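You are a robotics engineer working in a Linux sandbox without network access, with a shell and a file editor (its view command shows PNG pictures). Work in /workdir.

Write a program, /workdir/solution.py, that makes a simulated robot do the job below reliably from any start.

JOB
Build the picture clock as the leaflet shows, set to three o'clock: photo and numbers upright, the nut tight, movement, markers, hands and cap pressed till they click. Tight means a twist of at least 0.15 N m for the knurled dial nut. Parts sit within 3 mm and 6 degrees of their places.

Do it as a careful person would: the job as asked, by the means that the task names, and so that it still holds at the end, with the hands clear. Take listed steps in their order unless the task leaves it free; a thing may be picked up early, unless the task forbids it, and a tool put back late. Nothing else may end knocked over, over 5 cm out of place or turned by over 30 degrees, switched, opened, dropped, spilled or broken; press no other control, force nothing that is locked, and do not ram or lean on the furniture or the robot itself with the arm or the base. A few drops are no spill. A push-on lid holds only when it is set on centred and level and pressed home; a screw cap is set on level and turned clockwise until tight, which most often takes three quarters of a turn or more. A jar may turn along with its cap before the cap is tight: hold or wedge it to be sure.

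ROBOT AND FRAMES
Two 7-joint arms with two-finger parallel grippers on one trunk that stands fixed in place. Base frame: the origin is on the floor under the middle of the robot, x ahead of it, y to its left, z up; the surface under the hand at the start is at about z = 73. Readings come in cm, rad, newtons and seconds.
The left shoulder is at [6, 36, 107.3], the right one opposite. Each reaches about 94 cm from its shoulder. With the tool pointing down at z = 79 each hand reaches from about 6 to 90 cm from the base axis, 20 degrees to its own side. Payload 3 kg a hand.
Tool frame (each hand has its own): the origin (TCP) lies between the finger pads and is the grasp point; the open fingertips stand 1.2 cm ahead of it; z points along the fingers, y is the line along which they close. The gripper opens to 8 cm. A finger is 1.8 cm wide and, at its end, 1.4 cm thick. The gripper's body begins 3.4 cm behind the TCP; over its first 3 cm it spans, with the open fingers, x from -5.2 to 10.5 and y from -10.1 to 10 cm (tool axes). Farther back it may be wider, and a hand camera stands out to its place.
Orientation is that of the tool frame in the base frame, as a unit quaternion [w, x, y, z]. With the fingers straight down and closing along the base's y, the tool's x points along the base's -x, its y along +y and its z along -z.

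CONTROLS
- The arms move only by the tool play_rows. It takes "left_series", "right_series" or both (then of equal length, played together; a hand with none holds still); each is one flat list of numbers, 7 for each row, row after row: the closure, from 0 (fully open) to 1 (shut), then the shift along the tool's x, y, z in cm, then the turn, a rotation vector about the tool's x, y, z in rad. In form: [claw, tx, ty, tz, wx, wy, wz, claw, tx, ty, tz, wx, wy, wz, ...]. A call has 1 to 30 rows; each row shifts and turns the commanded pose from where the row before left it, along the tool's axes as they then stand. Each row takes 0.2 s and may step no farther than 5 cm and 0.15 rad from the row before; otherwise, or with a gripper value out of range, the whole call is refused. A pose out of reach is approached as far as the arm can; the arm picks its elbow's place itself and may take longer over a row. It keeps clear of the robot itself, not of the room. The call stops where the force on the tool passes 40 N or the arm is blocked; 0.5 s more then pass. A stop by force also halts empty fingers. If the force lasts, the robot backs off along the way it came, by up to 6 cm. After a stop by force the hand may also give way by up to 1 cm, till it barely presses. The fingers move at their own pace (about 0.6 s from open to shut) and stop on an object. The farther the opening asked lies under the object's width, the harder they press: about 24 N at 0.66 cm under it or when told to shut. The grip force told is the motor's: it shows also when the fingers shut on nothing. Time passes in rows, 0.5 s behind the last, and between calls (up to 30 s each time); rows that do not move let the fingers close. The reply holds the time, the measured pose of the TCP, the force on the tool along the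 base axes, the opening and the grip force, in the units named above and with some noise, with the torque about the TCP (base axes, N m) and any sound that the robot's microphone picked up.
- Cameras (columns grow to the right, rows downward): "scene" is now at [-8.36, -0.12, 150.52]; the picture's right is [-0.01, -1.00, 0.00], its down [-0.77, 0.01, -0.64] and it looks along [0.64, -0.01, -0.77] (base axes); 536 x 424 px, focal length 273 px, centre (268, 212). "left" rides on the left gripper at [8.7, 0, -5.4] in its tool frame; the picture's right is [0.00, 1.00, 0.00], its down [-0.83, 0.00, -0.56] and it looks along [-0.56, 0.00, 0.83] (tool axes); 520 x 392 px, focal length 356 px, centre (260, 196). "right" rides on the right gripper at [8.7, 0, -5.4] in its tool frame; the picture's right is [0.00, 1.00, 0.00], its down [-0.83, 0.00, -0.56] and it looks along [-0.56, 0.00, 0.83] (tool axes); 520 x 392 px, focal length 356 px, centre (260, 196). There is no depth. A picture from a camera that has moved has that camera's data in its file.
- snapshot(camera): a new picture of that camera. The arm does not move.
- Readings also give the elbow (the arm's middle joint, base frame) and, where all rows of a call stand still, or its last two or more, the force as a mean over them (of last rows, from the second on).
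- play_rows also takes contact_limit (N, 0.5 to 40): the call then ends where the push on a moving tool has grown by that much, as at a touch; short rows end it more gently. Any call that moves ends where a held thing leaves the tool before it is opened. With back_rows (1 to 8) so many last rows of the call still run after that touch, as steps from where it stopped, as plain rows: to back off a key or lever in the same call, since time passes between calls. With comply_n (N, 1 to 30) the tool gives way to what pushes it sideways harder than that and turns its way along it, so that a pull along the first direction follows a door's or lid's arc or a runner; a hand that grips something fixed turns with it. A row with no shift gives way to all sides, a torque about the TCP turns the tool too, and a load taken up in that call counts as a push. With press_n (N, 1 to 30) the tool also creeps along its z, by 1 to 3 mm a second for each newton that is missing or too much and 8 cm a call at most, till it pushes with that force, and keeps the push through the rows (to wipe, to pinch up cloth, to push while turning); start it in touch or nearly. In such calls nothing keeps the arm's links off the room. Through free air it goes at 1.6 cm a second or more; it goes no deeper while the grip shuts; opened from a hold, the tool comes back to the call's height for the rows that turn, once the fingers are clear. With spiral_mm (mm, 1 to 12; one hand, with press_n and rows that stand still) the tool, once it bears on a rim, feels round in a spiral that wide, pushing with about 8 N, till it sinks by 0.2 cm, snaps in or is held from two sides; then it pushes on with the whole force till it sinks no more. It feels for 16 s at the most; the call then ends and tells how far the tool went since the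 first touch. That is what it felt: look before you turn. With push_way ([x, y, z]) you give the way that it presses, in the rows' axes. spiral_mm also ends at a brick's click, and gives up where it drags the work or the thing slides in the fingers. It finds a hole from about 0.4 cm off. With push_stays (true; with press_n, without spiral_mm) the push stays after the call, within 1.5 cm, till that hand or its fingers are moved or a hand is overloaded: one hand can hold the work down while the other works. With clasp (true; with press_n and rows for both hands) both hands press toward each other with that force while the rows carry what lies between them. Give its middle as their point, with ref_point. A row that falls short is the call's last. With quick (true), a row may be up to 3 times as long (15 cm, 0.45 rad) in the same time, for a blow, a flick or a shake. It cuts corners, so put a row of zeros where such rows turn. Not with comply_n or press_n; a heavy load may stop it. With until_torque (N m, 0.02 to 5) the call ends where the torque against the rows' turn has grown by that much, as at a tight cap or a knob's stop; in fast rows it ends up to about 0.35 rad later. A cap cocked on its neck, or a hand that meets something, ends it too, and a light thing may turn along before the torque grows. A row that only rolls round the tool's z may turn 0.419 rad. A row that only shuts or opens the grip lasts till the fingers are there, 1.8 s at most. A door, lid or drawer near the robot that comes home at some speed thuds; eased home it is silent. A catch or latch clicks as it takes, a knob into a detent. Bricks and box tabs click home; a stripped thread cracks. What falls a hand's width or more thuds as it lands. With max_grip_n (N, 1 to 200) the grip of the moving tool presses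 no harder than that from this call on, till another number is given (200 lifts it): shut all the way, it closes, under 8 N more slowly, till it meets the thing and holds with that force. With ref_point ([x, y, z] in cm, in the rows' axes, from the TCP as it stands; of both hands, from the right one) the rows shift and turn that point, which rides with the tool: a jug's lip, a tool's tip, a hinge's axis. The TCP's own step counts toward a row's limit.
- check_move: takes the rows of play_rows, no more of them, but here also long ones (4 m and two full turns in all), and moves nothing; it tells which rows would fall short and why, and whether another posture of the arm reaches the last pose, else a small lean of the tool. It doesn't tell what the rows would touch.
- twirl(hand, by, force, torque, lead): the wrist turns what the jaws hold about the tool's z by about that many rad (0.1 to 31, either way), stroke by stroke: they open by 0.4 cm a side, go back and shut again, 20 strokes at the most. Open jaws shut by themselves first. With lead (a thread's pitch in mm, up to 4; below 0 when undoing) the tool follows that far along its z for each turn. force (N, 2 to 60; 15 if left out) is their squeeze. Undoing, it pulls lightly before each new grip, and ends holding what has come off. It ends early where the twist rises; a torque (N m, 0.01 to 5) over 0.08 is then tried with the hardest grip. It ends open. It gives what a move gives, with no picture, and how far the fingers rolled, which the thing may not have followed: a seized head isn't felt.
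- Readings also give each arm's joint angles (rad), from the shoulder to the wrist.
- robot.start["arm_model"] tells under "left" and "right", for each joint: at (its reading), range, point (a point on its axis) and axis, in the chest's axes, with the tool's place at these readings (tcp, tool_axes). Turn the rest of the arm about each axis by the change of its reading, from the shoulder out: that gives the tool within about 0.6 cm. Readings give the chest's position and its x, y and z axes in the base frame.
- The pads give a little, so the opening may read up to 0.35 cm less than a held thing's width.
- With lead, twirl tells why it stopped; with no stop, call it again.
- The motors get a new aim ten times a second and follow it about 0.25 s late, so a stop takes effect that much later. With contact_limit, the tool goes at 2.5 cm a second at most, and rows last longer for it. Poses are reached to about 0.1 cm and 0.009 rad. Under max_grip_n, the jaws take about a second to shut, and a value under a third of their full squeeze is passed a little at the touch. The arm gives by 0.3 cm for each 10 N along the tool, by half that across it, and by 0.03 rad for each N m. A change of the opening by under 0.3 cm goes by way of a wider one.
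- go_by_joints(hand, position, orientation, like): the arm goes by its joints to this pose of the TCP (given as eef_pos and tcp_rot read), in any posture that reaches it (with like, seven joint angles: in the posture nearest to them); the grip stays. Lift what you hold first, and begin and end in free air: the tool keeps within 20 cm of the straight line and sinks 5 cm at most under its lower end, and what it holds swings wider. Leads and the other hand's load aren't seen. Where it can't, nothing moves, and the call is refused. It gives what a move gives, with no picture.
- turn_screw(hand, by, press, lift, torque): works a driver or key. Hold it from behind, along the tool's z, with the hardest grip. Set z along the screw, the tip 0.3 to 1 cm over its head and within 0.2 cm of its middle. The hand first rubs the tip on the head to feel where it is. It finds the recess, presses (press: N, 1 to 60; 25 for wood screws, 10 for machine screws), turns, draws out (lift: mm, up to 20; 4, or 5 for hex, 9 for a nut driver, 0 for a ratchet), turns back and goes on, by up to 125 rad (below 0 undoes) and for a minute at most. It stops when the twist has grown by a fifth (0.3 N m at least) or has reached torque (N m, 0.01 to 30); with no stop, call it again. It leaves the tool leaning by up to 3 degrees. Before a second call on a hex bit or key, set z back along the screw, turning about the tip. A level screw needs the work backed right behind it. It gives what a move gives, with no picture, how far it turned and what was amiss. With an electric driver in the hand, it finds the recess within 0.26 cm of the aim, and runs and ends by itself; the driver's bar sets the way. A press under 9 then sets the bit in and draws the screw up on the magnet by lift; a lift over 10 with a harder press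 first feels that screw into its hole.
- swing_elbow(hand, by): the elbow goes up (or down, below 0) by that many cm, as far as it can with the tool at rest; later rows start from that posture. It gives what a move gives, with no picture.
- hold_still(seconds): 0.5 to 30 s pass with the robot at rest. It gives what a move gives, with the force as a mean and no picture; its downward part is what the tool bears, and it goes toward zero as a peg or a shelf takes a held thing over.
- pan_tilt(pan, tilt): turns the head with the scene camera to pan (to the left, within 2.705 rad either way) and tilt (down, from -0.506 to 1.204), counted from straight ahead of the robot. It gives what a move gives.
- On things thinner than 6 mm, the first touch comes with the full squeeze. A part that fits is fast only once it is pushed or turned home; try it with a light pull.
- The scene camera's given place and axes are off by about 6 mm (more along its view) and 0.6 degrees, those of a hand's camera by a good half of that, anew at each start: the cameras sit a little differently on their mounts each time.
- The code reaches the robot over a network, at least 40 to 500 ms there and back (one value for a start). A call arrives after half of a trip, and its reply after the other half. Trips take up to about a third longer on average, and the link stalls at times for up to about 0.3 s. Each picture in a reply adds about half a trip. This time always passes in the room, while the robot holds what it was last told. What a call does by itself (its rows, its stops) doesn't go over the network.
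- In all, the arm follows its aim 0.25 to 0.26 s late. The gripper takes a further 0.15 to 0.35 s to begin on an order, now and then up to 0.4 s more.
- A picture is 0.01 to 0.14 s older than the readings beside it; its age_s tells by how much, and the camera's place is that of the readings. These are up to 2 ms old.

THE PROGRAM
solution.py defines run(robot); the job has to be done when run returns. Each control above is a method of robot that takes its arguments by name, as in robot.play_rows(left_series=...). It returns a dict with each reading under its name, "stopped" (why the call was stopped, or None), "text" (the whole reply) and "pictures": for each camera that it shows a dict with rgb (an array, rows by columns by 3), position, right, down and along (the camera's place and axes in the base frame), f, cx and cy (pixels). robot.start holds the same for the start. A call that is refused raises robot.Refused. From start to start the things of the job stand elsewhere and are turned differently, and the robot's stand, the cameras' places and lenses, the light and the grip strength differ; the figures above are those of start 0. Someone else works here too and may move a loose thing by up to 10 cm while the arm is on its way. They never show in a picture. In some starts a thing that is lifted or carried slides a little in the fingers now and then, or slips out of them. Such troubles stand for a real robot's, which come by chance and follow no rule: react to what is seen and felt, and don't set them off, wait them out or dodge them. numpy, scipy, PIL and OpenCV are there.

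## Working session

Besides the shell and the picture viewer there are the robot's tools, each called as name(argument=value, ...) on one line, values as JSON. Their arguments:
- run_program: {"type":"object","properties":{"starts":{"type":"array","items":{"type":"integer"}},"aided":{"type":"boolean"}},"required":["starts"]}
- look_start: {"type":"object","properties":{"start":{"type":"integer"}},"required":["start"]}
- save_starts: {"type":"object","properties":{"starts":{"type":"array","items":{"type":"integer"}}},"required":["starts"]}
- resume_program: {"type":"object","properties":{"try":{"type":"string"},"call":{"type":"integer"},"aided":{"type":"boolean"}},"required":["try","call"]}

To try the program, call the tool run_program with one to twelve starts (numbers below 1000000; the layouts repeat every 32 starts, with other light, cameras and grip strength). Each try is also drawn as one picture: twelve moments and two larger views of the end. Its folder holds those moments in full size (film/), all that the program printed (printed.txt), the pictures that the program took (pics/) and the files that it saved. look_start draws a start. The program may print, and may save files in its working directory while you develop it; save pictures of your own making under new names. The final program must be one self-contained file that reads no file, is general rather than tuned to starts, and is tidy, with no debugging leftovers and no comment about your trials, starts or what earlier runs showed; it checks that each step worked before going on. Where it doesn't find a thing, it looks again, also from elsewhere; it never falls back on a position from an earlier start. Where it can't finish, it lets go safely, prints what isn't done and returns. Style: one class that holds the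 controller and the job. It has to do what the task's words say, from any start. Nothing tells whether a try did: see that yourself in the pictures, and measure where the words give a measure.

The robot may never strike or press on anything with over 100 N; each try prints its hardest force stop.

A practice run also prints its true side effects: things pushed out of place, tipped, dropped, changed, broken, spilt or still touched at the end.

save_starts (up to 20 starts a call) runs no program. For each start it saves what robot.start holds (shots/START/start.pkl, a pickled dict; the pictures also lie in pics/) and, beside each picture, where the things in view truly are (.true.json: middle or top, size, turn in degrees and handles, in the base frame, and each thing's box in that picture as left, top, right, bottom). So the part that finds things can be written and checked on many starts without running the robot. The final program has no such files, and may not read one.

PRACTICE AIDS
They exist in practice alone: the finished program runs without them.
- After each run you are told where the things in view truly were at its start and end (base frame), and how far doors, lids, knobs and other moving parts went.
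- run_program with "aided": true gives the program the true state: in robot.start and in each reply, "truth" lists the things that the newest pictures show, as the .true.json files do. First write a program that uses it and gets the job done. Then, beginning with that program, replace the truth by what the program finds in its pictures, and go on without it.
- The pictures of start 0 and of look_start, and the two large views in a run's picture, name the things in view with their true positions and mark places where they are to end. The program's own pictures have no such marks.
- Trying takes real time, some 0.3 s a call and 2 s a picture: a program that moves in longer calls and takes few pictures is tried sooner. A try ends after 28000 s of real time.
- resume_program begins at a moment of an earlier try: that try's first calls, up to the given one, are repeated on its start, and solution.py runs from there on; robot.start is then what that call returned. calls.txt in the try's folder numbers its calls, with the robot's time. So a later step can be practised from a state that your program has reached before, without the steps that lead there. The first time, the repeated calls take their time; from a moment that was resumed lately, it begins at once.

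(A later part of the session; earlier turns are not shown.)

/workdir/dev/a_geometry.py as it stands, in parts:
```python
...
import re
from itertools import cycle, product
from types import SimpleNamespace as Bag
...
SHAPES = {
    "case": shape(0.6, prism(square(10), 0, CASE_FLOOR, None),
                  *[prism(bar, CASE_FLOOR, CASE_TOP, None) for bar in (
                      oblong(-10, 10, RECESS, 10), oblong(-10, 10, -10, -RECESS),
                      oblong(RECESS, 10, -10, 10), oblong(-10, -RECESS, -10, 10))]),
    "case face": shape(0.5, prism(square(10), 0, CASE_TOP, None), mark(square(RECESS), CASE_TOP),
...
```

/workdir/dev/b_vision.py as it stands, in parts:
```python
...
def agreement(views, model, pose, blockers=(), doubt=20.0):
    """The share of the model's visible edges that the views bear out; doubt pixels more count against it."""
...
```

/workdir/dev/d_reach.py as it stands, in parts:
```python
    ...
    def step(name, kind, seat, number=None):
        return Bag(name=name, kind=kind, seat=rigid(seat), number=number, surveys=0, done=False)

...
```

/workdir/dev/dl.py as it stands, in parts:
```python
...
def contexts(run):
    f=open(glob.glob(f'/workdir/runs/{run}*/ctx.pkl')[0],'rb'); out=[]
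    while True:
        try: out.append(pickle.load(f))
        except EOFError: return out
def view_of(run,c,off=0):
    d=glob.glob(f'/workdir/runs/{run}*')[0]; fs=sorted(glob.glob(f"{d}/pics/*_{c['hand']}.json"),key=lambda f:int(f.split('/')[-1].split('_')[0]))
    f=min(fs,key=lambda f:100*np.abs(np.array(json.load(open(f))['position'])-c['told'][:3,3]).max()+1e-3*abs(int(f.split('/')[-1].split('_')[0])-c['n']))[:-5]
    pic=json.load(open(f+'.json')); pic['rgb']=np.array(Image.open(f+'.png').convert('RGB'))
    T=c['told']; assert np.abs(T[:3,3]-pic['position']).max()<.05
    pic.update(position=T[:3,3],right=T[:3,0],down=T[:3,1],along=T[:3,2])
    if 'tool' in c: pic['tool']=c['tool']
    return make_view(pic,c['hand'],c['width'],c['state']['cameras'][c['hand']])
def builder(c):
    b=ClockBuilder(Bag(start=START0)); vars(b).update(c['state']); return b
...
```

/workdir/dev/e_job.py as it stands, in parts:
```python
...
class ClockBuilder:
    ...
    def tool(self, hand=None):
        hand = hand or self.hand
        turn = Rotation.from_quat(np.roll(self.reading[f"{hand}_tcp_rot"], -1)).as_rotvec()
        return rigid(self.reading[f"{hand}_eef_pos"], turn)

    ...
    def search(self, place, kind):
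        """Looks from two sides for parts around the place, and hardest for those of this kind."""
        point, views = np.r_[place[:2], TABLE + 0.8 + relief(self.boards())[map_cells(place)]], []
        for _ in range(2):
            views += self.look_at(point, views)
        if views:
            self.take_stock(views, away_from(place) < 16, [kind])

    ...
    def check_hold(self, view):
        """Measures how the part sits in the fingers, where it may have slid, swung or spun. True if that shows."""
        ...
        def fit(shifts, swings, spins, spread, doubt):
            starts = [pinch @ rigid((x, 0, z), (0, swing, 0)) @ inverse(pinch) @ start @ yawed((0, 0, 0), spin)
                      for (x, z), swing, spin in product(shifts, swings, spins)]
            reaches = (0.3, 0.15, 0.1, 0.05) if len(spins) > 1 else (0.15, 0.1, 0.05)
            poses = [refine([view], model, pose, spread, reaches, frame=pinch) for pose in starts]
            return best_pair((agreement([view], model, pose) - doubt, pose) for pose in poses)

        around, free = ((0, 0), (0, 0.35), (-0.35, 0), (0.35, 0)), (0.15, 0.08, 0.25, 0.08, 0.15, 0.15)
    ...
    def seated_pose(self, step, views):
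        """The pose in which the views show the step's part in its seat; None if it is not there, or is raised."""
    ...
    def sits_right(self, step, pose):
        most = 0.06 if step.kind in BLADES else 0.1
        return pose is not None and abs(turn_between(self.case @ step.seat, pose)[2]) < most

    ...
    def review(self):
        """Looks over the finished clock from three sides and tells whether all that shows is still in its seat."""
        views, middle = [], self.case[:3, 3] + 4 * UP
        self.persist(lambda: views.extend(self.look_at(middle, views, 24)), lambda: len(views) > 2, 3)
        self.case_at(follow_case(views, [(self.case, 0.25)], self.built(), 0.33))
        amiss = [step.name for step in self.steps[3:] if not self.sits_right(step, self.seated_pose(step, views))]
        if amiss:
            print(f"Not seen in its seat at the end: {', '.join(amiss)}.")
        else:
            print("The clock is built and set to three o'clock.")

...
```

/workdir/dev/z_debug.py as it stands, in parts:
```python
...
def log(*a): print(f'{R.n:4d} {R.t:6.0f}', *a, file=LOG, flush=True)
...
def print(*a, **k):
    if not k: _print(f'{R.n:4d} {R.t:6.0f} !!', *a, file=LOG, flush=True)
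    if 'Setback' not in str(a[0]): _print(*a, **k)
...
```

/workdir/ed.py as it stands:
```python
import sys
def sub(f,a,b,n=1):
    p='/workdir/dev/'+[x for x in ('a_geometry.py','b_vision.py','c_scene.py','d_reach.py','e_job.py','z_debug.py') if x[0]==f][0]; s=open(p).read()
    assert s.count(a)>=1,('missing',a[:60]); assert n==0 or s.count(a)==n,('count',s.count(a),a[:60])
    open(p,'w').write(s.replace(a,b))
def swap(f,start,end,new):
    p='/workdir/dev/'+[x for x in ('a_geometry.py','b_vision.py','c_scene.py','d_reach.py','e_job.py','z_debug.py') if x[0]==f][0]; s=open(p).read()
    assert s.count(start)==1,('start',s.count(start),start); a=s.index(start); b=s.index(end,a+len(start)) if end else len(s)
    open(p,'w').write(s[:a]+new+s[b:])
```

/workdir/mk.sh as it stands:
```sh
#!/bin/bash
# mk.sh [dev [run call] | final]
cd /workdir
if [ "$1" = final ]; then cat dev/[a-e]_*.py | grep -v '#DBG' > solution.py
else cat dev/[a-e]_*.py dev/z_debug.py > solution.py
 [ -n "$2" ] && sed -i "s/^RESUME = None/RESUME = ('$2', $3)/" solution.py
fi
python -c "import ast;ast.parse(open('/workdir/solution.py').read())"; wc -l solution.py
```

View /workdir/v/a.png

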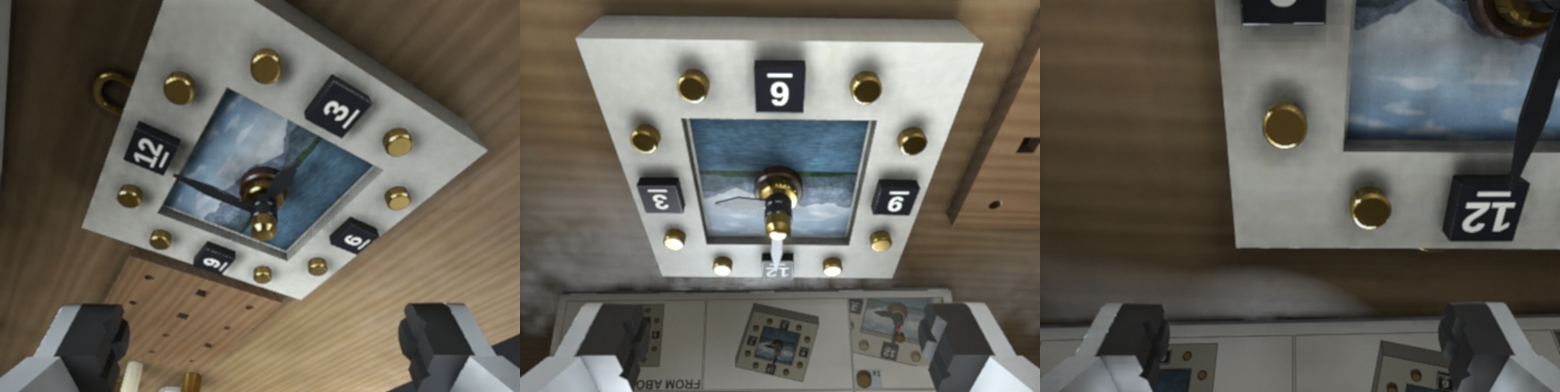

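```bash
cd /workdir; grep -n "STEP tile" runs/042_start319/log.txt; awk '/STEP tile/{f=1} /STEP stud 1/{f=0} f' runs/042_start319/log.txt | grep -v "go_by_joints" | cut -c1-220 | head -90; grep "verify tile" runs/042_start319/log.txt | tail -4
```

```text
89: 200    419 STEP tile 9 real 583 cpu 30
98: 219    450 STEP tile 9 real 611 cpu 31
110: 252    502 STEP tile 9 real 664 cpu 34
122: 283    549 STEP tile 9 real 715 cpu 36
139: 313    590 STEP tile 6 real 762 cpu 37
156: 344    636 STEP tile 3 real 812 cpu 39
160: 350    645 STEP tile 3 real 822 cpu 39
170: 371    674 STEP tile 3 real 853 cpu 40
187: 402    721 STEP tile 12 real 903 cpu 41
 200    419 STEP tile 9 real 583 cpu 30
 204    427   choose tile9[47.45 13.37 73.00 h96.5 l0.0] m0.74 left    final cost 0.3 open 3.8 [47.45 13.37 75.28 y-173 p-0] -> [63.06 4.72 78.08 y-0 p-0]
 207    435     play_rows {'contact_limit': 5} pos [47.48, 13.22, 77.89] F [-0.5, 0.0, -0.2] w 3.74 
 208    435   inspect True tile9[47.47 13.33 73.00 h96.6 l0.0] m0.89 d[ 0.02 -0.04  0.  ] r[0.   0.   0.03] 
 212    441     play_rows {'contact_limit': 4} pos [47.52, 13.31, 75.44] F [0.1, -0.1, 0.7] w 3.74 
 217    446   picked w True 2.49 bend [0.28] [0.25, 0.414, 0.204, 2.454, -0.29, 0.297, -2.307]
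 218    448     play_rows {} pos [49.95, 11.92, 81.5] F [0.3, 0.1, -1.1] w 0.01 stopped in row 8 (left hand): the held thing left the tool; the commanded pose is now the measured one
 218    448 !! Setback: the part slipped out of the fingers
 218    448 FREE
 219    450 STEP tile 9 real 611 cpu 31
 219    450   search [49.95 11.92 81.5 ]
 225    457     new ['tile[44.12 8.88 74.67 h-175.1 l180.0] m0.67'] gone []
 229    467   choose tile[44.12 8.88 74.67 h-175.1 l180.0] m0.67 right    aside cost 8.8 open 3.8 [44.12 8.88 74.64 y5 p-32] -> [40.01 -5.82 74.59 y125 p48]
 232    474     play_rows {'contact_limit': 5} pos [44.14, 8.85, 77.19] F [-0.1, -0.7, -1.0] w 3.85 
 233    474   inspect True tile[44.19 8.91 74.67 h-175.4 l180.0] m0.62 d[0.06 0.03 0.  ] r[-0.    0.   -0.23] 
 237    480     play_rows {'contact_limit': 4} pos [44.19, 8.87, 74.82] F [-1.3, -0.6, 1.1] w 3.85 
 242    485   picked w True 2.52 bend [-0.07] [1.576, 0.784, -0.712, 2.187, -0.658, -0.016, 1.684]
 242    485   lay [40.00 -5.80 74.60 h-55.1 l100.3]
 245    493   fits 0.79 d[ 0.03 -0.01 -0.02] r[-0.02 -0.24 -0.51] 0.74 d[ 0.21 -0.02 -0.1 ] r[-0.02  2.8  -0.5 ] 0.67
 245    493   hold d[ 0.03 -0.01 -0.02] r[-0.02 -0.24 -0.51] agr 0.72->0.79 mid [40.36 -6.43 78.05] [39.89 -5.76 78.20 h-53.2 l100.6] 
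 249    498     play_rows {'contact_limit': 2} pos [40.17, -5.81, 74.51] F [-0.1, 0.8, 0.7] w 2.52 stopped in row 8 (right hand): the force on the tool changed by as much as was asked; the commanded pose now l
 252    502 STEP tile 9 real 664 cpu 34
 252    502   search [40.81 -6.73 74.39]
 258    510     new ['tile9[39.78 -5.08 73.44 h121.8 l48.7] m0.76'] gone []
 261    515   choose tile9[39.78 -5.08 73.44 h121.8 l48.7] m0.76 right    aside cost 2.3 open 3.8 [40.38 -6.05 74.61 y122 p-23] -> [40.13 -5.80 74.63 y2 p26]
 264    522     play_rows {'contact_limit': 5} pos [40.42, -6.14, 77.22] F [1.2, 0.2, -0.7] w 3.84 
 265    522   inspect True tile9[39.85 -5.18 73.44 h121.7 l48.7] m0.73 d[ 0.07 -0.1   0.  ] r[-0.    0.   -0.07] 
 269    528     play_rows {'contact_limit': 4} pos [40.27, -6.11, 74.7] F [0.3, -0.4, -0.1] w 3.84 
 274    534   picked w True 2.54 bend [0.2] [0.215, 0.449, 0.44, 2.464, 0.735, 0.325, -2.217]
 274    534   lay [40.00 -5.80 73.00 h1.8 l0.0]
 276    540   fits 0.74 d[-0.11  0.   -0.01] r[ 0.    0.36 -0.2 ] 0.80 d[-0.1   0.    0.18] r[-0.1   7.08 -0.02] 0.69
 276    540   hold d[-0.1   0.    0.18] r[-0.1   7.08 -0.02] agr 0.11->0.88 mid [40.15 -5.89 77.09] [40.04 -5.89 76.27 h1.6 l7.2] 
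 280    546     play_rows {'contact_limit': 2} pos [40.01, -5.85, 74.75] F [0.0, -1.0, 0.1] w 2.54 stopped in row 9 (right hand): the force on the tool changed by as much as was asked; the commanded pose now l
 283    549 STEP tile 9 real 715 cpu 36
 286    555   choose tile9[40.12 -5.84 73.00 h1.7 l0.0] m0.73 right    final cost 0.1 open 3.8 [40.12 -5.84 75.28 y92 p-0] -> [63.06 4.72 78.08 y-0 p-0]
 289    561     play_rows {'contact_limit': 5} pos [40.2, -5.88, 78.09] F [0.1, 0.1, 0.0] w 3.83 
 290    561   inspect True tile9[40.21 -5.83 73.00 h1.6 l0.0] m0.80 d[0.09 0.02 0.  ] r[ 0.    0.   -0.12] 
 294    567     play_rows {'contact_limit': 4} pos [40.4, -5.77, 75.55] F [-0.4, 0.2, 0.7] w 3.83 
 299    572   picked w True 2.52 bend [0.25] [0.531, 0.387, 0.15, 2.51, -0.229, 0.253, -0.705]
 301    576   fits 0.82 d[-0.07 -0.02 -0.  ] r[ 0.13  0.29 -3.9 ] 0.80 d[-0.04 -0.05 -0.02] r[ 2.74  0.56 -1.14] 0.46
 301    576   hold d[-0.07 -0.02 -0.  ] r[ 0.13  0.29 -3.9 ] agr 0.50->0.82 mid [63.1   4.81 81.55] [63.10 4.81 80.71 h-85.9 l0.1] 
 301    576   case [63.01 -3.11 73.00 h-90.2 l0.0] d[-0.02 -0.03  0.  ] r agr 0.75
 305    580   fits 0.83 d[-0.04 -0.    0.03] r[ 0.05  0.11 -1.18] 0.78 d[-0.04 -0.04  0.04] r[2.47 0.   2.33] 0.44
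 305    580   hold d[-0.04 -0.    0.03] r[ 0.05  0.11 -1.18] agr 0.81->0.83 mid [63.07  4.62 78.16] [63.06 4.62 77.33 h-89.0 l0.2] 
 305    580   case [63.01 -3.13 73.00 h-90.2 l0.0] d[-0.   -0.03  0.  ] r agr 0.81
 309    585     play_rows {'contact_limit': 3} pos [62.9, 4.67, 78.65] F [0.5, 0.4, -0.5] w 2.52 stopped in row 6 (right hand): the force on the tool changed by as much as was asked; the commanded pose now l
 310    588     play_rows {'spiral_mm': 2.5, 'press_n': 12} pos [62.96, 4.68, 77.97] F [0.0, 0.5, 0.2] w 2.52 stopped in row 3 (right hand): it sank and bears again, or is held from two sides; the commanded pose is now t
 310    588   home True [-7.84 0.13 2.71 h0.4 l1.6] seat [-7.80 0.00 2.80 h0.0 l0.0]
 313    590   case [63.04 -3.10 73.00 h-90.1 l0.0] d[0.03 0.03 0.  ] r[0. agr 0.81
 313    590   verify tile 9 d[-0.   -0.    0.02] r[ 0.05  0.28 -4.49] 0.83 
 313    590 STEP tile 6 real 762 cpu 37
 317    598   choose tile6[40.33 10.74 73.00 h123.9 l0.0] m0.68 left    final cost 0.1 open 3.8 [40.33 10.74 75.28 y-146 p-0] -> [55.24 -3.08 78.08 y-0 p-0]
 320    605     play_rows {'contact_limit': 5} pos [40.55, 10.87, 77.92] F [-0.6, -0.1, 0.7] w 3.81 
 321    605   inspect True tile6[40.38 10.70 73.00 h123.7 l0.0] m0.81 d[ 0.04 -0.05  0.  ] r[ 0.    0.   -0.27] 
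 325    612     play_rows {'contact_limit': 4} pos [40.42, 10.64, 75.43] F [0.1, 0.2, 0.6] w 3.81 
 330    617   picked w True 2.5 bend [0.2] [0.438, 0.342, 0.147, 2.602, -0.251, 0.204, -1.731]
 332    622   fits 0.78 d[-0.08 -0.01 -0.02] r[-0.09  0.07  3.88] 0.76 d[ 0.04  0.04 -0.1 ] r[-3.92  0.27 -0.95] 0.68
 332    622   hold d[-0.08 -0.01 -0.02] r[-0.09  0.07  3.88] agr 0.40->0.78 mid [55.22 -2.93 81.57] [55.22 -2.93 80.73 h-93.9 l0.2] 
 332    622   case [62.95 -3.15 73.00 h-90.1 l0.0] d[-0.09 -0.05  0.  ] r agr 0.87
 336    626   fits 0.84 d[ 0.05 -0.   -0.02] r[-0.07 -0.31 -0.22] 0.74 d[ 0.06 -0.   -0.03] r[-2.   -0.49 -2.81] 0.69
 336    626   hold d[ 0.05 -0.   -0.02] r[-0.07 -0.31 -0.22] agr 0.72->0.84 mid [55.09 -3.11 78.14] [55.10 -3.12 77.30 h-89.8 l0.5] 
 336    626   case [62.96 -3.14 73.00 h-90.1 l0.0] d[0.01 0.   0.  ] r[0. agr 0.86
 340    631     play_rows {'contact_limit': 3} pos [55.32, -3.14, 78.5] F [1.7, -0.8, -1.0] w 2.5 stopped in row 5 (left hand): the force on the tool changed by as much as was asked; the commanded pose now li
 341    633     play_rows {'spiral_mm': 2.5, 'press_n': 12} pos [55.28, -3.06, 78.0] F [0.2, -0.4, 0.0] w 2.5 stopped in row 3 (left hand): it sank and bears again, or is held from two sides; the commanded pose is now th
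 341    633   home True [0.02 -7.67 2.77 h0.4 l1.8] seat [0.00 -7.80 2.80 h0.0 l0.0]
 344    636   case [62.96 -3.14 73.00 h-90.1 l0.0] d[-0. -0.  0.] r[0.    agr 0.87
 344    636   verify tile 6 d[-0.   -0.    0.04] r[-0.08  0.28  4.18] 0.85 
 344    636 STEP tile 3 real 812 cpu 39
 345    636   choose tile[85.24 21.45 73.00 h53.9 l0.0] m0.40 left    aside cost 3.2 open 3.8 [85.40 21.34 75.43 y-36 p-11] -> [39.82 -5.88 75.43 y-156 p-11]
 348    643     play_rows {'contact_limit': 5} pos [85.13, 21.47, 78.26] F [-0.8, -0.9, 0.6] w 3.83 
 349    643   inspect False tile3[84.98 21.64 73.00 h144.2 l0.0] m0.69 d[-0.26  0.18  0.  ] r[ 0.    0.   90.34] 
 350    645 STEP tile 3 real 822 cpu 39
 351    645   choose tile3[84.98 21.64 73.00 h144.2 l0.0] m0.69 left    aside cost 3.3 open 3.8 [84.98 21.64 75.52 y-36 p-20] -> [40.00 -5.80 75.52 y-36 p-20]
 354    650     play_rows {'contact_limit': 5} pos [85.16, 21.49, 78.06] F [-0.6, -0.2, 0.2] w 3.83 
 355    650   inspect True tile3[85.00 21.62 73.00 h144.4 l0.0] m0.79 d[ 0.01 -0.01  0.  ] r[0.   0.   0.19] 
 359    656     play_rows {'contact_limit': 4} pos [85.09, 21.63, 75.6] F [-0.8, 0.8, -0.4] w 3.83 
 362    659   picked w True 2.49 bend [0.52] [0.145, 1.084, 0.033, 1.227, 0.251, 0.531, -0.667]
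 362    659   lay [40.00 -5.80 73.00 h144.2 l0.0]
 364    665   fits 0.87 d[ 0.03 -0.03 -0.02] r[-0.   -0.01 -0.22] 0.79 d[ 0.01 -0.05 -0.01] r[ 0.63 -0.1   0.84] 0.49
 364    665   hold d[ 0.03 -0.03 -0.02] r[-0.   -0.01 -0.22] agr 0.80->0.87 mid [40.   -5.82 76.76] [40.00 -5.83 75.92 h144.7 l0.4] 
 368    670     play_rows {'contact_limit': 2} pos [40.05, -5.85, 75.46] F [-0.6, -0.7, 0.2] w 2.49 stopped in row 9 (left hand): the force on the tool changed by as much as was asked; the commanded pose now li
 371    674 STEP tile 3 real 853 cpu 40
 375    683   choose tile3[40.04 -5.77 73.00 h143.7 l0.0] m0.79 right    final cost 0.3 open 3.8 [40.04 -5.77 75.28 y54 p-0] -> [62.95 -10.94 78.08 y180 p-0]
 378    690     play_rows {'contact_limit': 5} pos [40.18, -5.69, 77.91] F [0.6, -0.8, -0.4] w 3.81 
 379    690   inspect True tile3[40.06 -5.74 73.00 h143.5 l0.0] m0.82 d[0.02 0.03 0.  ] r[ 0.    0.   -0.21] 
 383    696     play_rows {'contact_limit': 4} pos [40.05, -5.67, 75.43] F [0.5, -0.6, 0.1] w 3.81 
 388    701   picked w True 2.51 bend [0.25] [0.572, 0.377, 0.122, 2.519, -0.18, 0.253, -0.07]
 390    706   fits 0.85 d[-0.   -0.01 -0.  ] r[-0.01  0.35  0.09] 0.77 d[ 0.06 -0.01 -0.03] r[0.   0.76 0.23] 0.54
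 390    706   hold d[-0.   -0.01 -0.  ] r[-0.01  0.35  0.09] agr 0.81->0.85 mid [ 63.19 -10.77  81.53] [63.20 -10.77 80.69 h-90.0 l0.5] 
 390    706   case [62.98 -3.11 73.00 h-90.0 l0.0] d[0.03 0.04 0.  ] r[0. agr 0.72
 749   1204   verify tile 9 d[-0.01 -0.02  0.08] r[ 0.22 -0.38 -4.45] 0.77 
 749   1204   verify tile 6 d[ 0.01 -0.01  0.08] r[0.28 0.15 4.22] 0.66 
 749   1204   verify tile 3 d[0.01 0.   0.06] r[0.08 0.12 0.18] 0.79 
 749   1204   verify tile 12 d[-0.01 -0.01  0.05] r[-0.04 -0.    0.53] 0.75 
```

```bash
cd /workdir; for r in runs/040_* runs/042_*; do echo -n "$r: "; grep "verify tile" $r/log.txt | tail -4 | sed 's/.*r\[//; s/\].*//' | awk '{printf "%s ", $3}'; echo -n " | "; grep "verify \(hour\|minute\)" $r/log.txt | tail -2 | sed 's/.*r\[//; s/\]//' | awk '{printf "%s (%s) ", $3, $4}'; echo; done
```

```text
runs/040_start300: -0.17 -0.33 -0.15 0.31  | 0.86 (0.62) -1.13 (0.67) 
runs/040_start301: 0.76 0.3 -2.15 -0.38  | 0.96 (0.6) 0.84 (0.61) 
runs/040_start302: 0.37 -0.52 -0.28 0.06  | -0.44 (0.66) 0.97 (0.63) 
runs/040_start303: 0.46 -1.05 -0.55 -0.74  | 0.19 (0.61) 0.35 (0.64) 
runs/040_start304: -0.36 0.01 -0.05 -0.36  | -0.11 (0.69) 0.43 (0.57) 
runs/040_start305: 0.43 0.12 -1.01 -1.62  | -0.92 (0.66) -0.35 (0.65) 
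runs/040_start306: -0.13 -0.38 0.12 1.02  | -0.96 (0.67) 0.02 (0.65) 
runs/040_start307: 0.14 -0.14 0.11 0.18  | 0.71 (0.65) 0.61 (0.68) 
runs/040_start308: -0.99 -0.61 -0.02 0.84  | 0.13 (0.68) -0.12 (0.65) 
runs/040_start309: 0.41 -0.32 -0.43 0.74  | -0.16 (0.61) -0.04 (0.6) 
runs/042_start310: 0.67 -0.05 0.36 -0.31  | -0.1 (0.63) 0.46 (0.65) 
runs/042_start311: 0.67 -0.84 -0.66 0.37  | 0.48 (0.59) -0.19 (0.65) 
runs/042_start312: -0.02 -0.25 -0.86 -0.98  | -0.37 (0.72) -0.32 (0.67) 
runs/042_start313: -1.05 -0.23 -1.11 0.2  | 1.49 (0.49) -1.13 (0.55) 
runs/042_start314: 0.56 -1.34 -0.55 -0.79  | -0.21 (0.61) 0.49 (0.63) 
runs/042_start315: -0.45 -0.38 0.06 -0.41  | 0.44 (0.65) -0.26 (0.63) 
runs/042_start316: 0.73 -0.03 0.37 0.02  | -0.63 (0.67) 0.19 (0.65) 
runs/042_start317: -0.02 -1.29 -0.41 -0.46  | -0.07 (0.55) 0.73 (0.54) 
runs/042_start318: -0.28 -0.41 -1.35 0.48  | -0.03 (0.62) 0.29 (0.61) 
runs/042_start319: -4.45 4.22 0.18 0.53  | 0.27 (0.63) 0.28 (0.63) 
runs/042_start320: -0.54 -0.67 -1.53 -0.51  | -0.22 (0.7) -0.36 (0.66) 
```

```bash
cd /workdir; cat > dev/q80.py <<'E'
import re,glob,sys,numpy as np
kind=sys.argv[1]
rows=[]
for f in sorted(sum([glob.glob(f'/workdir/runs/{r}_*/log.txt') for r in sys.argv[2:]],[])):
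    cur=None
    for l in open(f):
        if 'choose '+kind in l and 'final' in l: cur=[]
        elif 'choose' in l: cur=None
        elif cur is not None and ' hold d[' in l:
            r=re.search(r'r\[([^\]]*)\]',l).group(1).split(); cur.append(float(r[2]))
        elif cur is not None and 'verify '+kind in l:
            r=re.search(r' r\[([^\]]*)\]',l).group(1).split(); rows.append((sum(cur),float(r[2]))); cur=None
a=np.array(rows); print(len(a)); print(np.corrcoef(a.T)[0,1], a.std(0), (a[:,1]-a[:,0]).std(), np.abs(a[:,1]-a[:,0]).max(), np.abs(a[:,1]).max(), (a[:,1]+a[:,0]).std())
print(a[np.argsort(-np.abs(a[:,0]))[:10]].round(1).tolist())
E
python dev/q80.py tile 036 037 038 039 040 042; python dev/q80.py movement 036 037 038 039 040 042;  python dev/q80.py photo 036 037 038 039 040 042; grep -n "^def refine" -A32 dev/b_vision.py; grep -n "SPINNING\|^ROUND\|^BLADES\|^HANDLING" -A1 dev/[a-d]_*.py | head -40
```

```text
173
0.8605791870649337 [0.83676743 0.77761984] 0.430043072654667 1.14 4.49 1.5571793831778984
[[-5.1, -4.5], [3.7, 4.2], [2.3, 2.6], [2.0, 1.8], [-1.8, -1.3], [-1.6, -1.3], [-1.6, -1.5], [-1.6, -2.3], [-1.6, -0.5], [-1.5, -1.2]]
56
0.046120188906702046 [0.4147705  0.32969122] 0.5178004895119118 1.7599999999999998 1.17 0.5416127655023486
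[[-1.1, -0.3], [-1.0, -0.6], [-1.0, -0.1], [-1.0, -0.3], [1.0, -0.2], [-0.9, -0.3], [-0.8, -0.2], [-0.8, -0.3], [-0.7, 0.0], [-0.6, -0.3]]
53
0.11088906817839261 [0.82862159 0.4575623 ] 0.9010497813312904 4.3500000000000005 1.72 0.9899814627288804
[[4.5, 0.2], [2.2, -0.2], [-2.1, -0.0], [-1.5, -0.7], [1.1, -0.3], [-1.0, -0.6], [0.8, 0.0], [-0.8, -0.0], [-0.5, 0.0], [0.5, 0.1]]
187:def refine(views, model, pose, spread=FLAT, reaches=(0.3, 0.2, 0.1, 0.05), blockers=(), frame=None):
188-    """Moves the pose, in the axes of frame or else the base's, till the model's edges lie on those of the views."""
189-    frame = yawed(carry(pose, model.middle), 0) if frame is None else frame
190-    local, x = inverse(frame) @ pose, np.zeros(6)
191-
192-    def moved(y):
193-        return frame @ rigid(y[:3], y[3:]) @ local
194-
195-    for reach in reaches:
196-        matched = [match(edges, reach) for edges in traces(views, model, moved(x), blockers)]
197-        if matched:
198-            x = descend(lambda y: np.concatenate([misfit(edges, moved(y)) for edges in matched]),
199-                        matched, x, np.array(spread, float))
200-    return moved(x)
201-
202-
203-def agreement(views, model, pose, blockers=(), doubt=20.0):
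204-    """The share of the model's visible edges that the views bear out; doubt pixels more count against it."""
205-    good, total = 0.0, doubt
206-    for edges in traces(views, model, pose, blockers):
207-        match(edges, 0.08)
208-        good += edges.length @ (edges.clear * np.exp(-(edges.offset / max(0.9, 0.05 * edges.scale)) ** 2))
209-        total += edges.length.sum()
210-    return good / total
211-
212-
213-def contrast(views, model, pose, shifts=((0, 0, 0),), blockers=()):
214-    """For each shift of the pose, how much more of the model's paint lies inside its outline than outside."""
215-    good, total = np.zeros(len(shifts)), 20.0
216-    middle = carry(pose, model.middle)
217-    for edges in traces(views, model, pose, blockers):
218-        world = carry(pose, edges.points)
219-        backed = hidden(world, 2 * world - edges.view.eye, [(model, pose)] * (len(model.bodies) > 1))
dev/a_geometry.py:249:ROUND = ("nut", "stud", "cap", "candle")
dev/a_geometry.py-250-MARKERS = ("tile", "stud")
--
dev/a_geometry.py:252:SPINNING = ("movement", "photo", "hour", "minute")  # pinched by a round piece
dev/a_geometry.py-253-LOOK_ALIKES = {"tile": "tile", "stud": "cap", "cap": "stud", "hour": "minute", "minute": "hour"}
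--
dev/d_reach.py:135:HANDLING = {
dev/d_reach.py-136-    "movement": handling(1.2, (2.2, 3.8), 2.0, 3.1, 20), "photo": handling(3.36, (0.45, 1.4), 0.57, 4.5, 10),
--
dev/d_reach.py:142:BLADES = {"hour": (1, 0, 0), "minute": (0, 1, 0)}
dev/d_reach.py-143-# The tilts that a fallen part may be put down in on its way to standing upright, with their costs.
--
dev/d_reach.py:203:    by_its_top = not manner.aside and (upright(part) or part.kind in SPINNING and axis[2] > -0.65 and not manner.rough)
dev/d_reach.py-204-    bearing = np.arctan2(axis[1], axis[0]) if tilted else heading(part.pose)
```

```bash
cd /workdir; cat dev/dl.py; cat dev/q13.py; grep -n "ctx\|CTX" dev/z_debug.py; grep -n "^def descend" -A22 dev/b_vision.py
```

```text
import os; os.environ['OMP_NUM_THREADS']='1'; os.environ['OPENBLAS_NUM_THREADS']='1'
import glob,pickle,json,time,sys
for f in sorted(glob.glob('/workdir/dev/[a-e]_*.py')): exec(compile(open(f).read(),f,'exec'))
cv2.setNumThreads(1)
_mv=make_view
def make_view(p,h,w,c):
    if 'tool' not in p: p=dict(p,tool=rigid(p['position'],Rotation.from_matrix(np.array([p[k] for k in ('right','down','along')]).T).as_rotvec())@inverse(MOUNT))
    return _mv(p,h,w,c)
START0=pickle.load(open('/workdir/shots/0/start.pkl','rb'))
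log=dp=true_near=pp=tp=pt=lambda *a: ""
np.set_printoptions(precision=3,suppress=True,linewidth=170)
STARTS=[32,33,35,41,42,43,49,54,56,58,59,61]
def survey(s):
    S=pickle.load(open(sorted(glob.glob(f'/workdir/runs/*_start{s}/survey.pkl'))[-1],'rb'))
    cams={h:Bag(fault=np.eye(4),wood=wood_hue([v['pic'] for v in S if v['hand']==h])) for h in ('left','right')}
    V=[make_view(v['pic'],v['hand'],v['read'][v['hand']+'_width'],cams[v['hand']]) for v in S]
    T={}
    for v in S:
        for t in v['truth'] or []: T[(t['name'],tuple(t['centre']))]=t
    return V,list(T.values()),cams
def old(f,hand,cam,width=8.0): return make_view(pickle.load(open(f,'rb'))['pic'],hand,width,cam)
def show(view,items,k=2,box=None,gamma=.8):
    im=cv2.resize(view.rgb[...,::-1],None,fx=k,fy=k,interpolation=cv2.INTER_CUBIC); im=np.uint8(255*(im/255.)**gamma); mid=None
    for m,p in items:
        e=trace(view,SHAPES[m] if isinstance(m,str) else m,p)
        for u,v in e.pixels: cv2.circle(im,(int(round((u+.5)*k-.5)),int(round((v+.5)*k-.5))),1 if k>2.5 else 0,(0,0,255),-1)
        if mid is None: mid=project(view,carry(p,(SHAPES[m] if isinstance(m,str) else m).middle))*k
    if box: im=cv2.getRectSubPix(im,(box,box),(float(mid[0]),float(mid[1])))
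    return im
def sheet(ims,n,name='a'):
    ims=list(ims); ims+=[ims[0]*0]*(-len(ims)%n)
    cv2.imwrite(f'/workdir/v/{name}.png',np.vstack([np.hstack(ims[i:i+n]) for i in range(0,len(ims),n)]))
def heat(a,lo,hi): return cv2.applyColorMap(np.uint8(255*ramp(a,lo,hi))[::-1,::-1],cv2.COLORMAP_JET)
def boards(s):
    V,T,cams=survey(s); f=f'/workdir/v/b{s}.pkl'
    if os.path.exists(f):
        case,rack,faults=pickle.load(open(f,'rb'))
        for h in cams: cams[h].fault=faults[h]
        for v in V: aim_view(v,faults[v.hand])
    else:
        case=find_board(V,list(TILE_HOLES.values())+STUD_HOLES,CASE_TOP,QUARTER)
        rack=find_board(V,RACK_ROUND_HOLES+RACK_SQUARE_HOLES,RACK_TOP,np.pi)
        case,rack=calibrate(V,[(SHAPES['case face'],case),(SHAPES['rack'],rack)],cams)
        case=upright_case(V,case)
        rack=max((rack,rack@yawed((0,0,0),np.pi)),key=lambda p:agreement(V,SHAPES['rack'],p))
        pickle.dump((case,rack,{h:cams[h].fault for h in cams}),open(f,'wb'))
    return V,T,cams,case,rack

def kind_of(n):
    for k,w in [('movement','movement'),('photo','photo'),('nut','dial nut'),('tile','tile'),('stud','stud'),('hour','hour hand'),('minute','minute'),('cap','center cap')]:
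        if w in n: return k
def centre(p): return carry(p.pose,SHAPES[p.kind].middle)
def socks(case,rack): return np.vstack([carry(P,np.c_[H,np.zeros(len(H))])[:,:2] for P,H in [(case,list(TILE_HOLES.values())+STUD_HOLES),(rack,RACK_ROUND_HOLES+RACK_SQUARE_HOLES)]])
def judge(P,T):
    used=set(); good=[]; errs=[]
    for t in T:
        k=kind_of(t['name'])
        if not k: continue
        d=[np.hypot(*(centre(p)[:2]-t['centre'][:2])) for p in P]; i=int(np.argmin(d)); p=P[i]
        if d[i]>(3 if k in('hour','minute','movement') else 1.2): print('   MISS',k,t['centre'],t.get('tilt')); continue
        used.add(i); per={'tile':90,'photo':90}.get(k,360); dy=0 if k in('stud','nut','cap') or t['tilt']>5 else wrap(np.degrees(heading(p.pose))-t['yaw'],per)
        if p.kind!=k or abs(np.degrees(lean(p.pose))-t['tilt'])>8 or d[i]>.25 or abs(dy)>4: print('   BAD',k,t['centre'],t['tilt'],'->',p.kind,round(np.degrees(lean(p.pose))),round(d[i],2),round(dy),round(p.merit,2),p.views,getattr(p,'rivals',''))
        else: good.append(p.merit); errs.append(d[i])
    print('   extra',[(p.kind,round(np.degrees(lean(p.pose))),*map(round,centre(p)[:2]),round(float(p.merit),2)) for i,p in enumerate(P) if i not in used])
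    print('   good',len(good),np.sort(good)[:4].round(2),'err',np.max(errs).round(2))
from PIL import Image
def contexts(run):
    f=open(glob.glob(f'/workdir/runs/{run}*/ctx.pkl')[0],'rb'); out=[]
    while True:
        try: out.append(pickle.load(f))
        except EOFError: return out
def view_of(run,c,off=0):
    d=glob.glob(f'/workdir/runs/{run}*')[0]; fs=sorted(glob.glob(f"{d}/pics/*_{c['hand']}.json"),key=lambda f:int(f.split('/')[-1].split('_')[0]))
    f=min(fs,key=lambda f:100*np.abs(np.array(json.load(open(f))['position'])-c['told'][:3,3]).max()+1e-3*abs(int(f.split('/')[-1].split('_')[0])-c['n']))[:-5]
    pic=json.load(open(f+'.json')); pic['rgb']=np.array(Image.open(f+'.png').convert('RGB'))
    T=c['told']; assert np.abs(T[:3,3]-pic['position']).max()<.05
    pic.update(position=T[:3,3],right=T[:3,0],down=T[:3,1],along=T[:3,2])
    if 'tool' in c: pic['tool']=c['tool']
    return make_view(pic,c['hand'],c['width'],c['state']['cameras'][c['hand']])
def builder(c):
    b=ClockBuilder(Bag(start=START0)); vars(b).update(c['state']); return b
def label(im,t): cv2.putText(im,str(t),(3,14),0,.5,(0,255,0),1); return im
def scan_of(run,n=28):
    d=glob.glob(f'/workdir/runs/{run}*')[0]; P=[]
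    for f in [f for f in sorted(glob.glob(d+'/pics/*.json'),key=lambda f:int(f.split('/')[-1].split('_')[0])) if '/000_' not in f and 'true' not in f][:n]:
        pic=json.load(open(f)); pic['rgb']=np.array(Image.open(f[:-5]+'.png').convert('RGB')); P.append(('left' if 'left' in f else 'right',pic))
    cams={h:Bag(fault=np.eye(4),wood=wood_hue([p for k,p in P[:28] if k==h])) for h in SIDES}
    return [make_view(p,h,8,cams[h]) for h,p in P],cams
def scanned(run,n=28):
    V,cams=scan_of(run,n); b=ClockBuilder(Bag(start=START0)); b.cameras=cams; f=f'/workdir/v/sc{run}.pkl'
    if os.path.exists(f):
        b.case,b.rack,b.cameras=pickle.load(open(f,'rb')); b.steps=leaflet_steps(b.case)
        for v in V: aim_view(v,b.cameras[v.hand].fault)
    else:
        b.find_boards(V[:28]); pickle.dump((b.case,b.rack,b.cameras),open(f,'wb'))
        for v in V: aim_view(v,b.cameras[v.hand].fault)
    return V,b

def truth_of(run):
    f=open(glob.glob(f'/workdir/runs/{run}*/truth.pkl')[0],'rb'); T={}
    while True:
        try: n,ts=pickle.load(f)
        except EOFError: return list(T.values())
        for t in ts:
            if not any(k[0]==t['name'] and np.linalg.norm(np.subtract(k[1],t['centre']))<.5 for k in T): T[(t['name'],tuple(t['centre']))]=t
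NEW=[40,44,45,46,47,48,50,51,52,53,55,57]
def mapped(s):
    b=ClockBuilder(Bag(start=START0)); b.case,b.rack,b.walls,o,b.loose,C,b.leaflet=(pickle.load(open(f'/workdir/v/n{s}.pkl','rb'))+(np.eye(4),))[:7]
    b.walls,o=(np.pad(a,((CELLS[0]-len(a),0),(0,0))) for a in (b.walls,o))
    b.obstacles=np.where(distance_to(relief(map(solid_of,C))>0)<1.6,b.walls,o); b.loose+=C; b.candle_homes=[c.pose[:2,3] for c in C]
    b.steps=leaflet_steps(b.case); return b
exec(open('/workdir/dev/dl.py').read())
ims=[]
run=sys.argv[1]; ns=list(map(int,sys.argv[2:]))
for c in contexts(run):
    if c['n'] in ns:
        v=view_of(run,c); b=builder(c)
        if b.held: it=[(b.held.part.kind,v.tool@b.held.pose)]
        else:
            p=min(b.loose,key=lambda p:gap(p.pose,v.tool)); it=[(p.kind,p.pose)]
        ims.append(label(show(v,it,3,400,.6),c['n']))
sheet(ims,5)
7:LOG = open('log.txt', 'w'); CTX = open('ctx.pkl', 'wb'); T0 = time.time(); TRUTH = open('truth.pkl', 'wb')
41:        pickle.dump(dict(n=R.n, stage=s.stage, hand=v.hand, width=v.width, told=v.told, tool=v.tool, f=v.f, state=state(s)), CTX); CTX.flush(); return v
171:def descend(errors, matched, start, spread):
172-    """Robust least squares on errors(x) in pixels; spread is how far each x is expected from zero."""
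173-    weight = np.concatenate([edges.weight for edges in matched])
174-    tolerance = np.concatenate([np.full(len(edges.weight), edges.reach / 3) for edges in matched])
175-    x, free = start.copy(), np.flatnonzero(spread)
176-    now = errors(x)
177-    slope = np.array([(errors(x + 1e-4 * np.eye(len(x))[k]) - now) / 1e-4 for k in free]).T
178-    step = np.zeros(len(free))
179-    for _ in range(5):
180-        trust = weight / (1 + ((now + slope @ step) / tolerance) ** 2)
181-        step = -np.linalg.solve(slope.T * trust @ slope + np.diag(spread[free] ** -2.0),
182-                                slope.T * trust @ now + x[free] / spread[free] ** 2)
183-    x[free] += step
184-    return x
185-
186-
187-def refine(views, model, pose, spread=FLAT, reaches=(0.3, 0.2, 0.1, 0.05), blockers=(), frame=None):
188-    """Moves the pose, in the axes of frame or else the base's, till the model's edges lie on those of the views."""
189-    frame = yawed(carry(pose, model.middle), 0) if frame is None else frame
190-    local, x = inverse(frame) @ pose, np.zeros(6)
191-
192-    def moved(y):
193-        return frame @ rigid(y[:3], y[3:]) @ local
```

```bash
cd /workdir; timeout 100 python dev/q13.py 042_start319 301 305 332 336
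```

```text
(no output)
```

View /workdir/v/a.png

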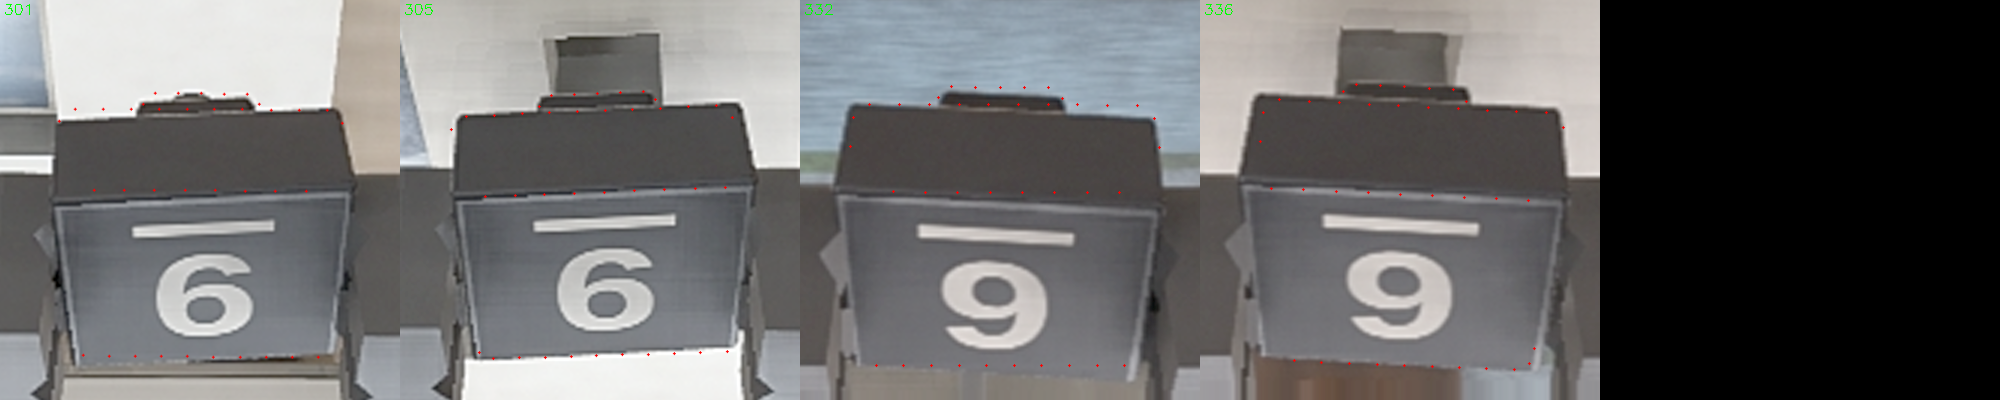

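```bash
cd /workdir; cp -r dev dev_bak29; python - <<'E'
from ed import *
sub('e','''            reaches = (0.3, 0.15, 0.1, 0.05) if len(spins) > 1 else (0.15, 0.1, 0.05)
''','''            reaches = (0.3, 0.15, 0.1, 0.05) if len(spins) > 1 else (0.15, 0.1, 0.05)
            if kind == "tile":  # between the flat pads it can rock, but not spin
                spread = (*spread[:3], max(spread[3], 0.04), spread[4], 0)
''')
sub('e','''        amiss = [step.name for step in self.steps[3:] if not self.sits_right(step, self.seated_pose(step, views))]
''','''        groups = [views, *combinations(views, 2)]  # glare can wash a part out of one view
        amiss = [step.name for step in self.steps[3:]
                 if not any(self.sits_right(step, self.seated_pose(step, group)) for group in groups)]
''')
E
grep -n "^from\|^import" dev/a_geometry.py; sed -i 's/^from itertools import /from itertools import combinations, /' dev/a_geometry.py; grep -n "^from itertools" dev/a_geometry.py
cat > dev/q81.py <<'E'
exec(open('/workdir/dev/dl.py').read())
for run in sys.argv[1:]:
    prev=None
    for c in contexts(run):
        b=builder(c)
        if b.held and b.held.part.kind=='tile' and b.held.sure:
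            v=view_of(run,c)
            if prev is not None: b.held.pose=prev
            p0=b.held.pose; ok=b.check_hold(v); p=b.held.pose; prev=p
            print(run[-3:],c['n'],ok,round(agreement([v],SHAPES['tile'],v.tool@p),2),(p-p0)[:3,3].round(2),np.degrees(Rotation.from_matrix(p[:3,:3]@p0[:3,:3].T).as_rotvec()).round(1))
        else: prev=None
E
timeout 300 python dev/q81.py 042_start319 042_start313 042_start314 042_start318 042_start320
```

```text
6:import re
7:from itertools import cycle, product
8:from types import SimpleNamespace as Bag
10:import cv2
11:import numpy as np
12:from scipy import ndimage
13:from scipy.spatial.transform import Rotation
7:from itertools import combinations, cycle, product
319 245 True 0.79 [ 0.03 -0.02 -0.02] [ 0.3 -0.2 -0. ]
319 276 True 0.88 [-0.1   0.    0.18] [-0.1  7.1  0. ]
319 301 True 0.88 [-0.07 -0.07 -0.01] [3.3 0.3 0. ]
319 305 True 0.88 [-0.03 -0.02  0.03] [ 0.4  0.  -0. ]
319 332 True 0.81 [-0.1   0.06 -0.01] [-3.1 -0.1 -0. ]
319 336 True 0.84 [ 0.07 -0.01 -0.03] [ 0.1 -0.2 -0. ]
319 364 True 0.86 [ 0.02 -0.03 -0.02] [ 0.1 -0.   0. ]
319 390 True 0.85 [-0.   -0.01 -0.  ] [-0.1  0.4 -0. ]
319 394 True 0.82 [ 0.03  0.01 -0.  ] [-0.2  0.1 -0. ]
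319 419 True 0.86 [ 0.   -0.01  0.01] [-0.5 -0.3 -0. ]
319 423 True 0.87 [-0.08 -0.01  0.02] [-0.3 -0.1  0. ]
313 220 True 0.89 [-0.13  0.02  0.01] [-0.6  0.2  0. ]
313 246 True 0.8 [ 0.1  -0.07  0.03] [ 1.7  0.3 -0. ]
313 250 True 0.81 [-0.06  0.02 -0.01] [-0.4  0.  -0. ]
313 277 True 0.8 [-0.11  0.04 -0.01] [-1.1 -0.7  0. ]
313 280 True 0.79 [ 0.02 -0.01 -0.02] [ 0.2 -0.  -0. ]
313 319 True 0.81 [-0.14  0.    0.03] [-0.3  0.3 -0. ]
313 323 True 0.86 [ 0.01  0.02 -0.02] [-0.8  0.   0. ]
313 345 True 0.84 [-0.08  0.04  0.  ] [ 0.2 -0.6  0. ]
313 349 True 0.9 [0.04 0.05 0.02] [-0.3  0.  -0. ]
314 204 True 0.77 [-0.11 -0.03  0.03] [ 0.4  0.5 -0. ]
314 208 True 0.86 [-0.03 -0.02  0.03] [-0.1  0.   0. ]
314 232 True 0.88 [-0.05 -0.01  0.03] [0.3 0.1 0. ]
314 258 True 0.8 [-0.01 -0.04  0.01] [0.8 0.  0. ]
314 262 True 0.81 [-0.04 -0.01  0.01] [-0. -0.  0.]
314 288 True 0.86 [0.07 0.01 0.02] [-0.1  0.3  0. ]
314 326 True 0.75 [-0.13 -0.02  0.01] [ 0.9  0.1 -0. ]
314 330 True 0.76 [ 0.08  0.01 -0.01] [ 0.   0.3 -0. ]
314 353 True 0.77 [-0.02 -0.06  0.  ] [ 0.9 -0.1  0. ]
314 357 True 0.84 [-0.04  0.01 -0.01] [-0.2 -0.1  0. ]
318 227 True 0.77 [0.   0.04 0.01] [ 0.  -0.4 -0. ]
318 231 True 0.8 [-0.04 -0.   -0.  ] [-0.1 -0.2  0. ]
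318 257 True 0.8 [ 0.04 -0.    0.02] [ 0.1  0.6 -0. ]
318 261 True 0.87 [-0.04 -0.01 -0.01] [ 0.3 -0.4 -0. ]
318 284 True 0.83 [-0.06 -0.02  0.03] [ 1.3  0.1 -0. ]
318 288 True 0.84 [ 0.01 -0.01 -0.  ] [ 0.3 -0.2  0. ]
318 383 True 0.9 [-0.06  0.02 -0.  ] [-1.   0.5 -0. ]
318 387 True 0.89 [ 0.06 -0.    0.  ] [0.  0.3 0. ]
320 218 True 0.83 [-0.14  0.   -0.04] [-0.1  0.2 -0. ]
320 244 True 0.74 [ 0.05 -0.03  0.02] [0.5 0.5 0. ]
320 248 True 0.78 [ 0.04 -0.   -0.02] [-0.2 -0.6 -0. ]
320 275 True 0.86 [-0.03  0.01  0.  ] [ 0.  -0.2 -0. ]
320 279 True 0.82 [-0.02 -0.    0.01] [-0.2 -0.  -0. ]
320 301 True 0.78 [-0.18 -0.04  0.02] [0.9 0.5 0. ]
320 305 True 0.78 [0.01 0.   0.03] [-0.5  0.1 -0. ]
320 329 True 0.86 [-0.18  0.04  0.13] [ 0.2 -0.1 -0. ]
320 333 True 0.85 [ 0.06 -0.01 -0.03] [ 0.4 -0.2  0. ]
```

```bash
cd /workdir; ./mk.sh dev; grep -n "^INJECT\|^RESUME" solution.py; df -h /workdir | tail -1
```

```text
2224 solution.py
2209:RESUME = None
/dev/vda        252G  3.3G   78G   4% /
```

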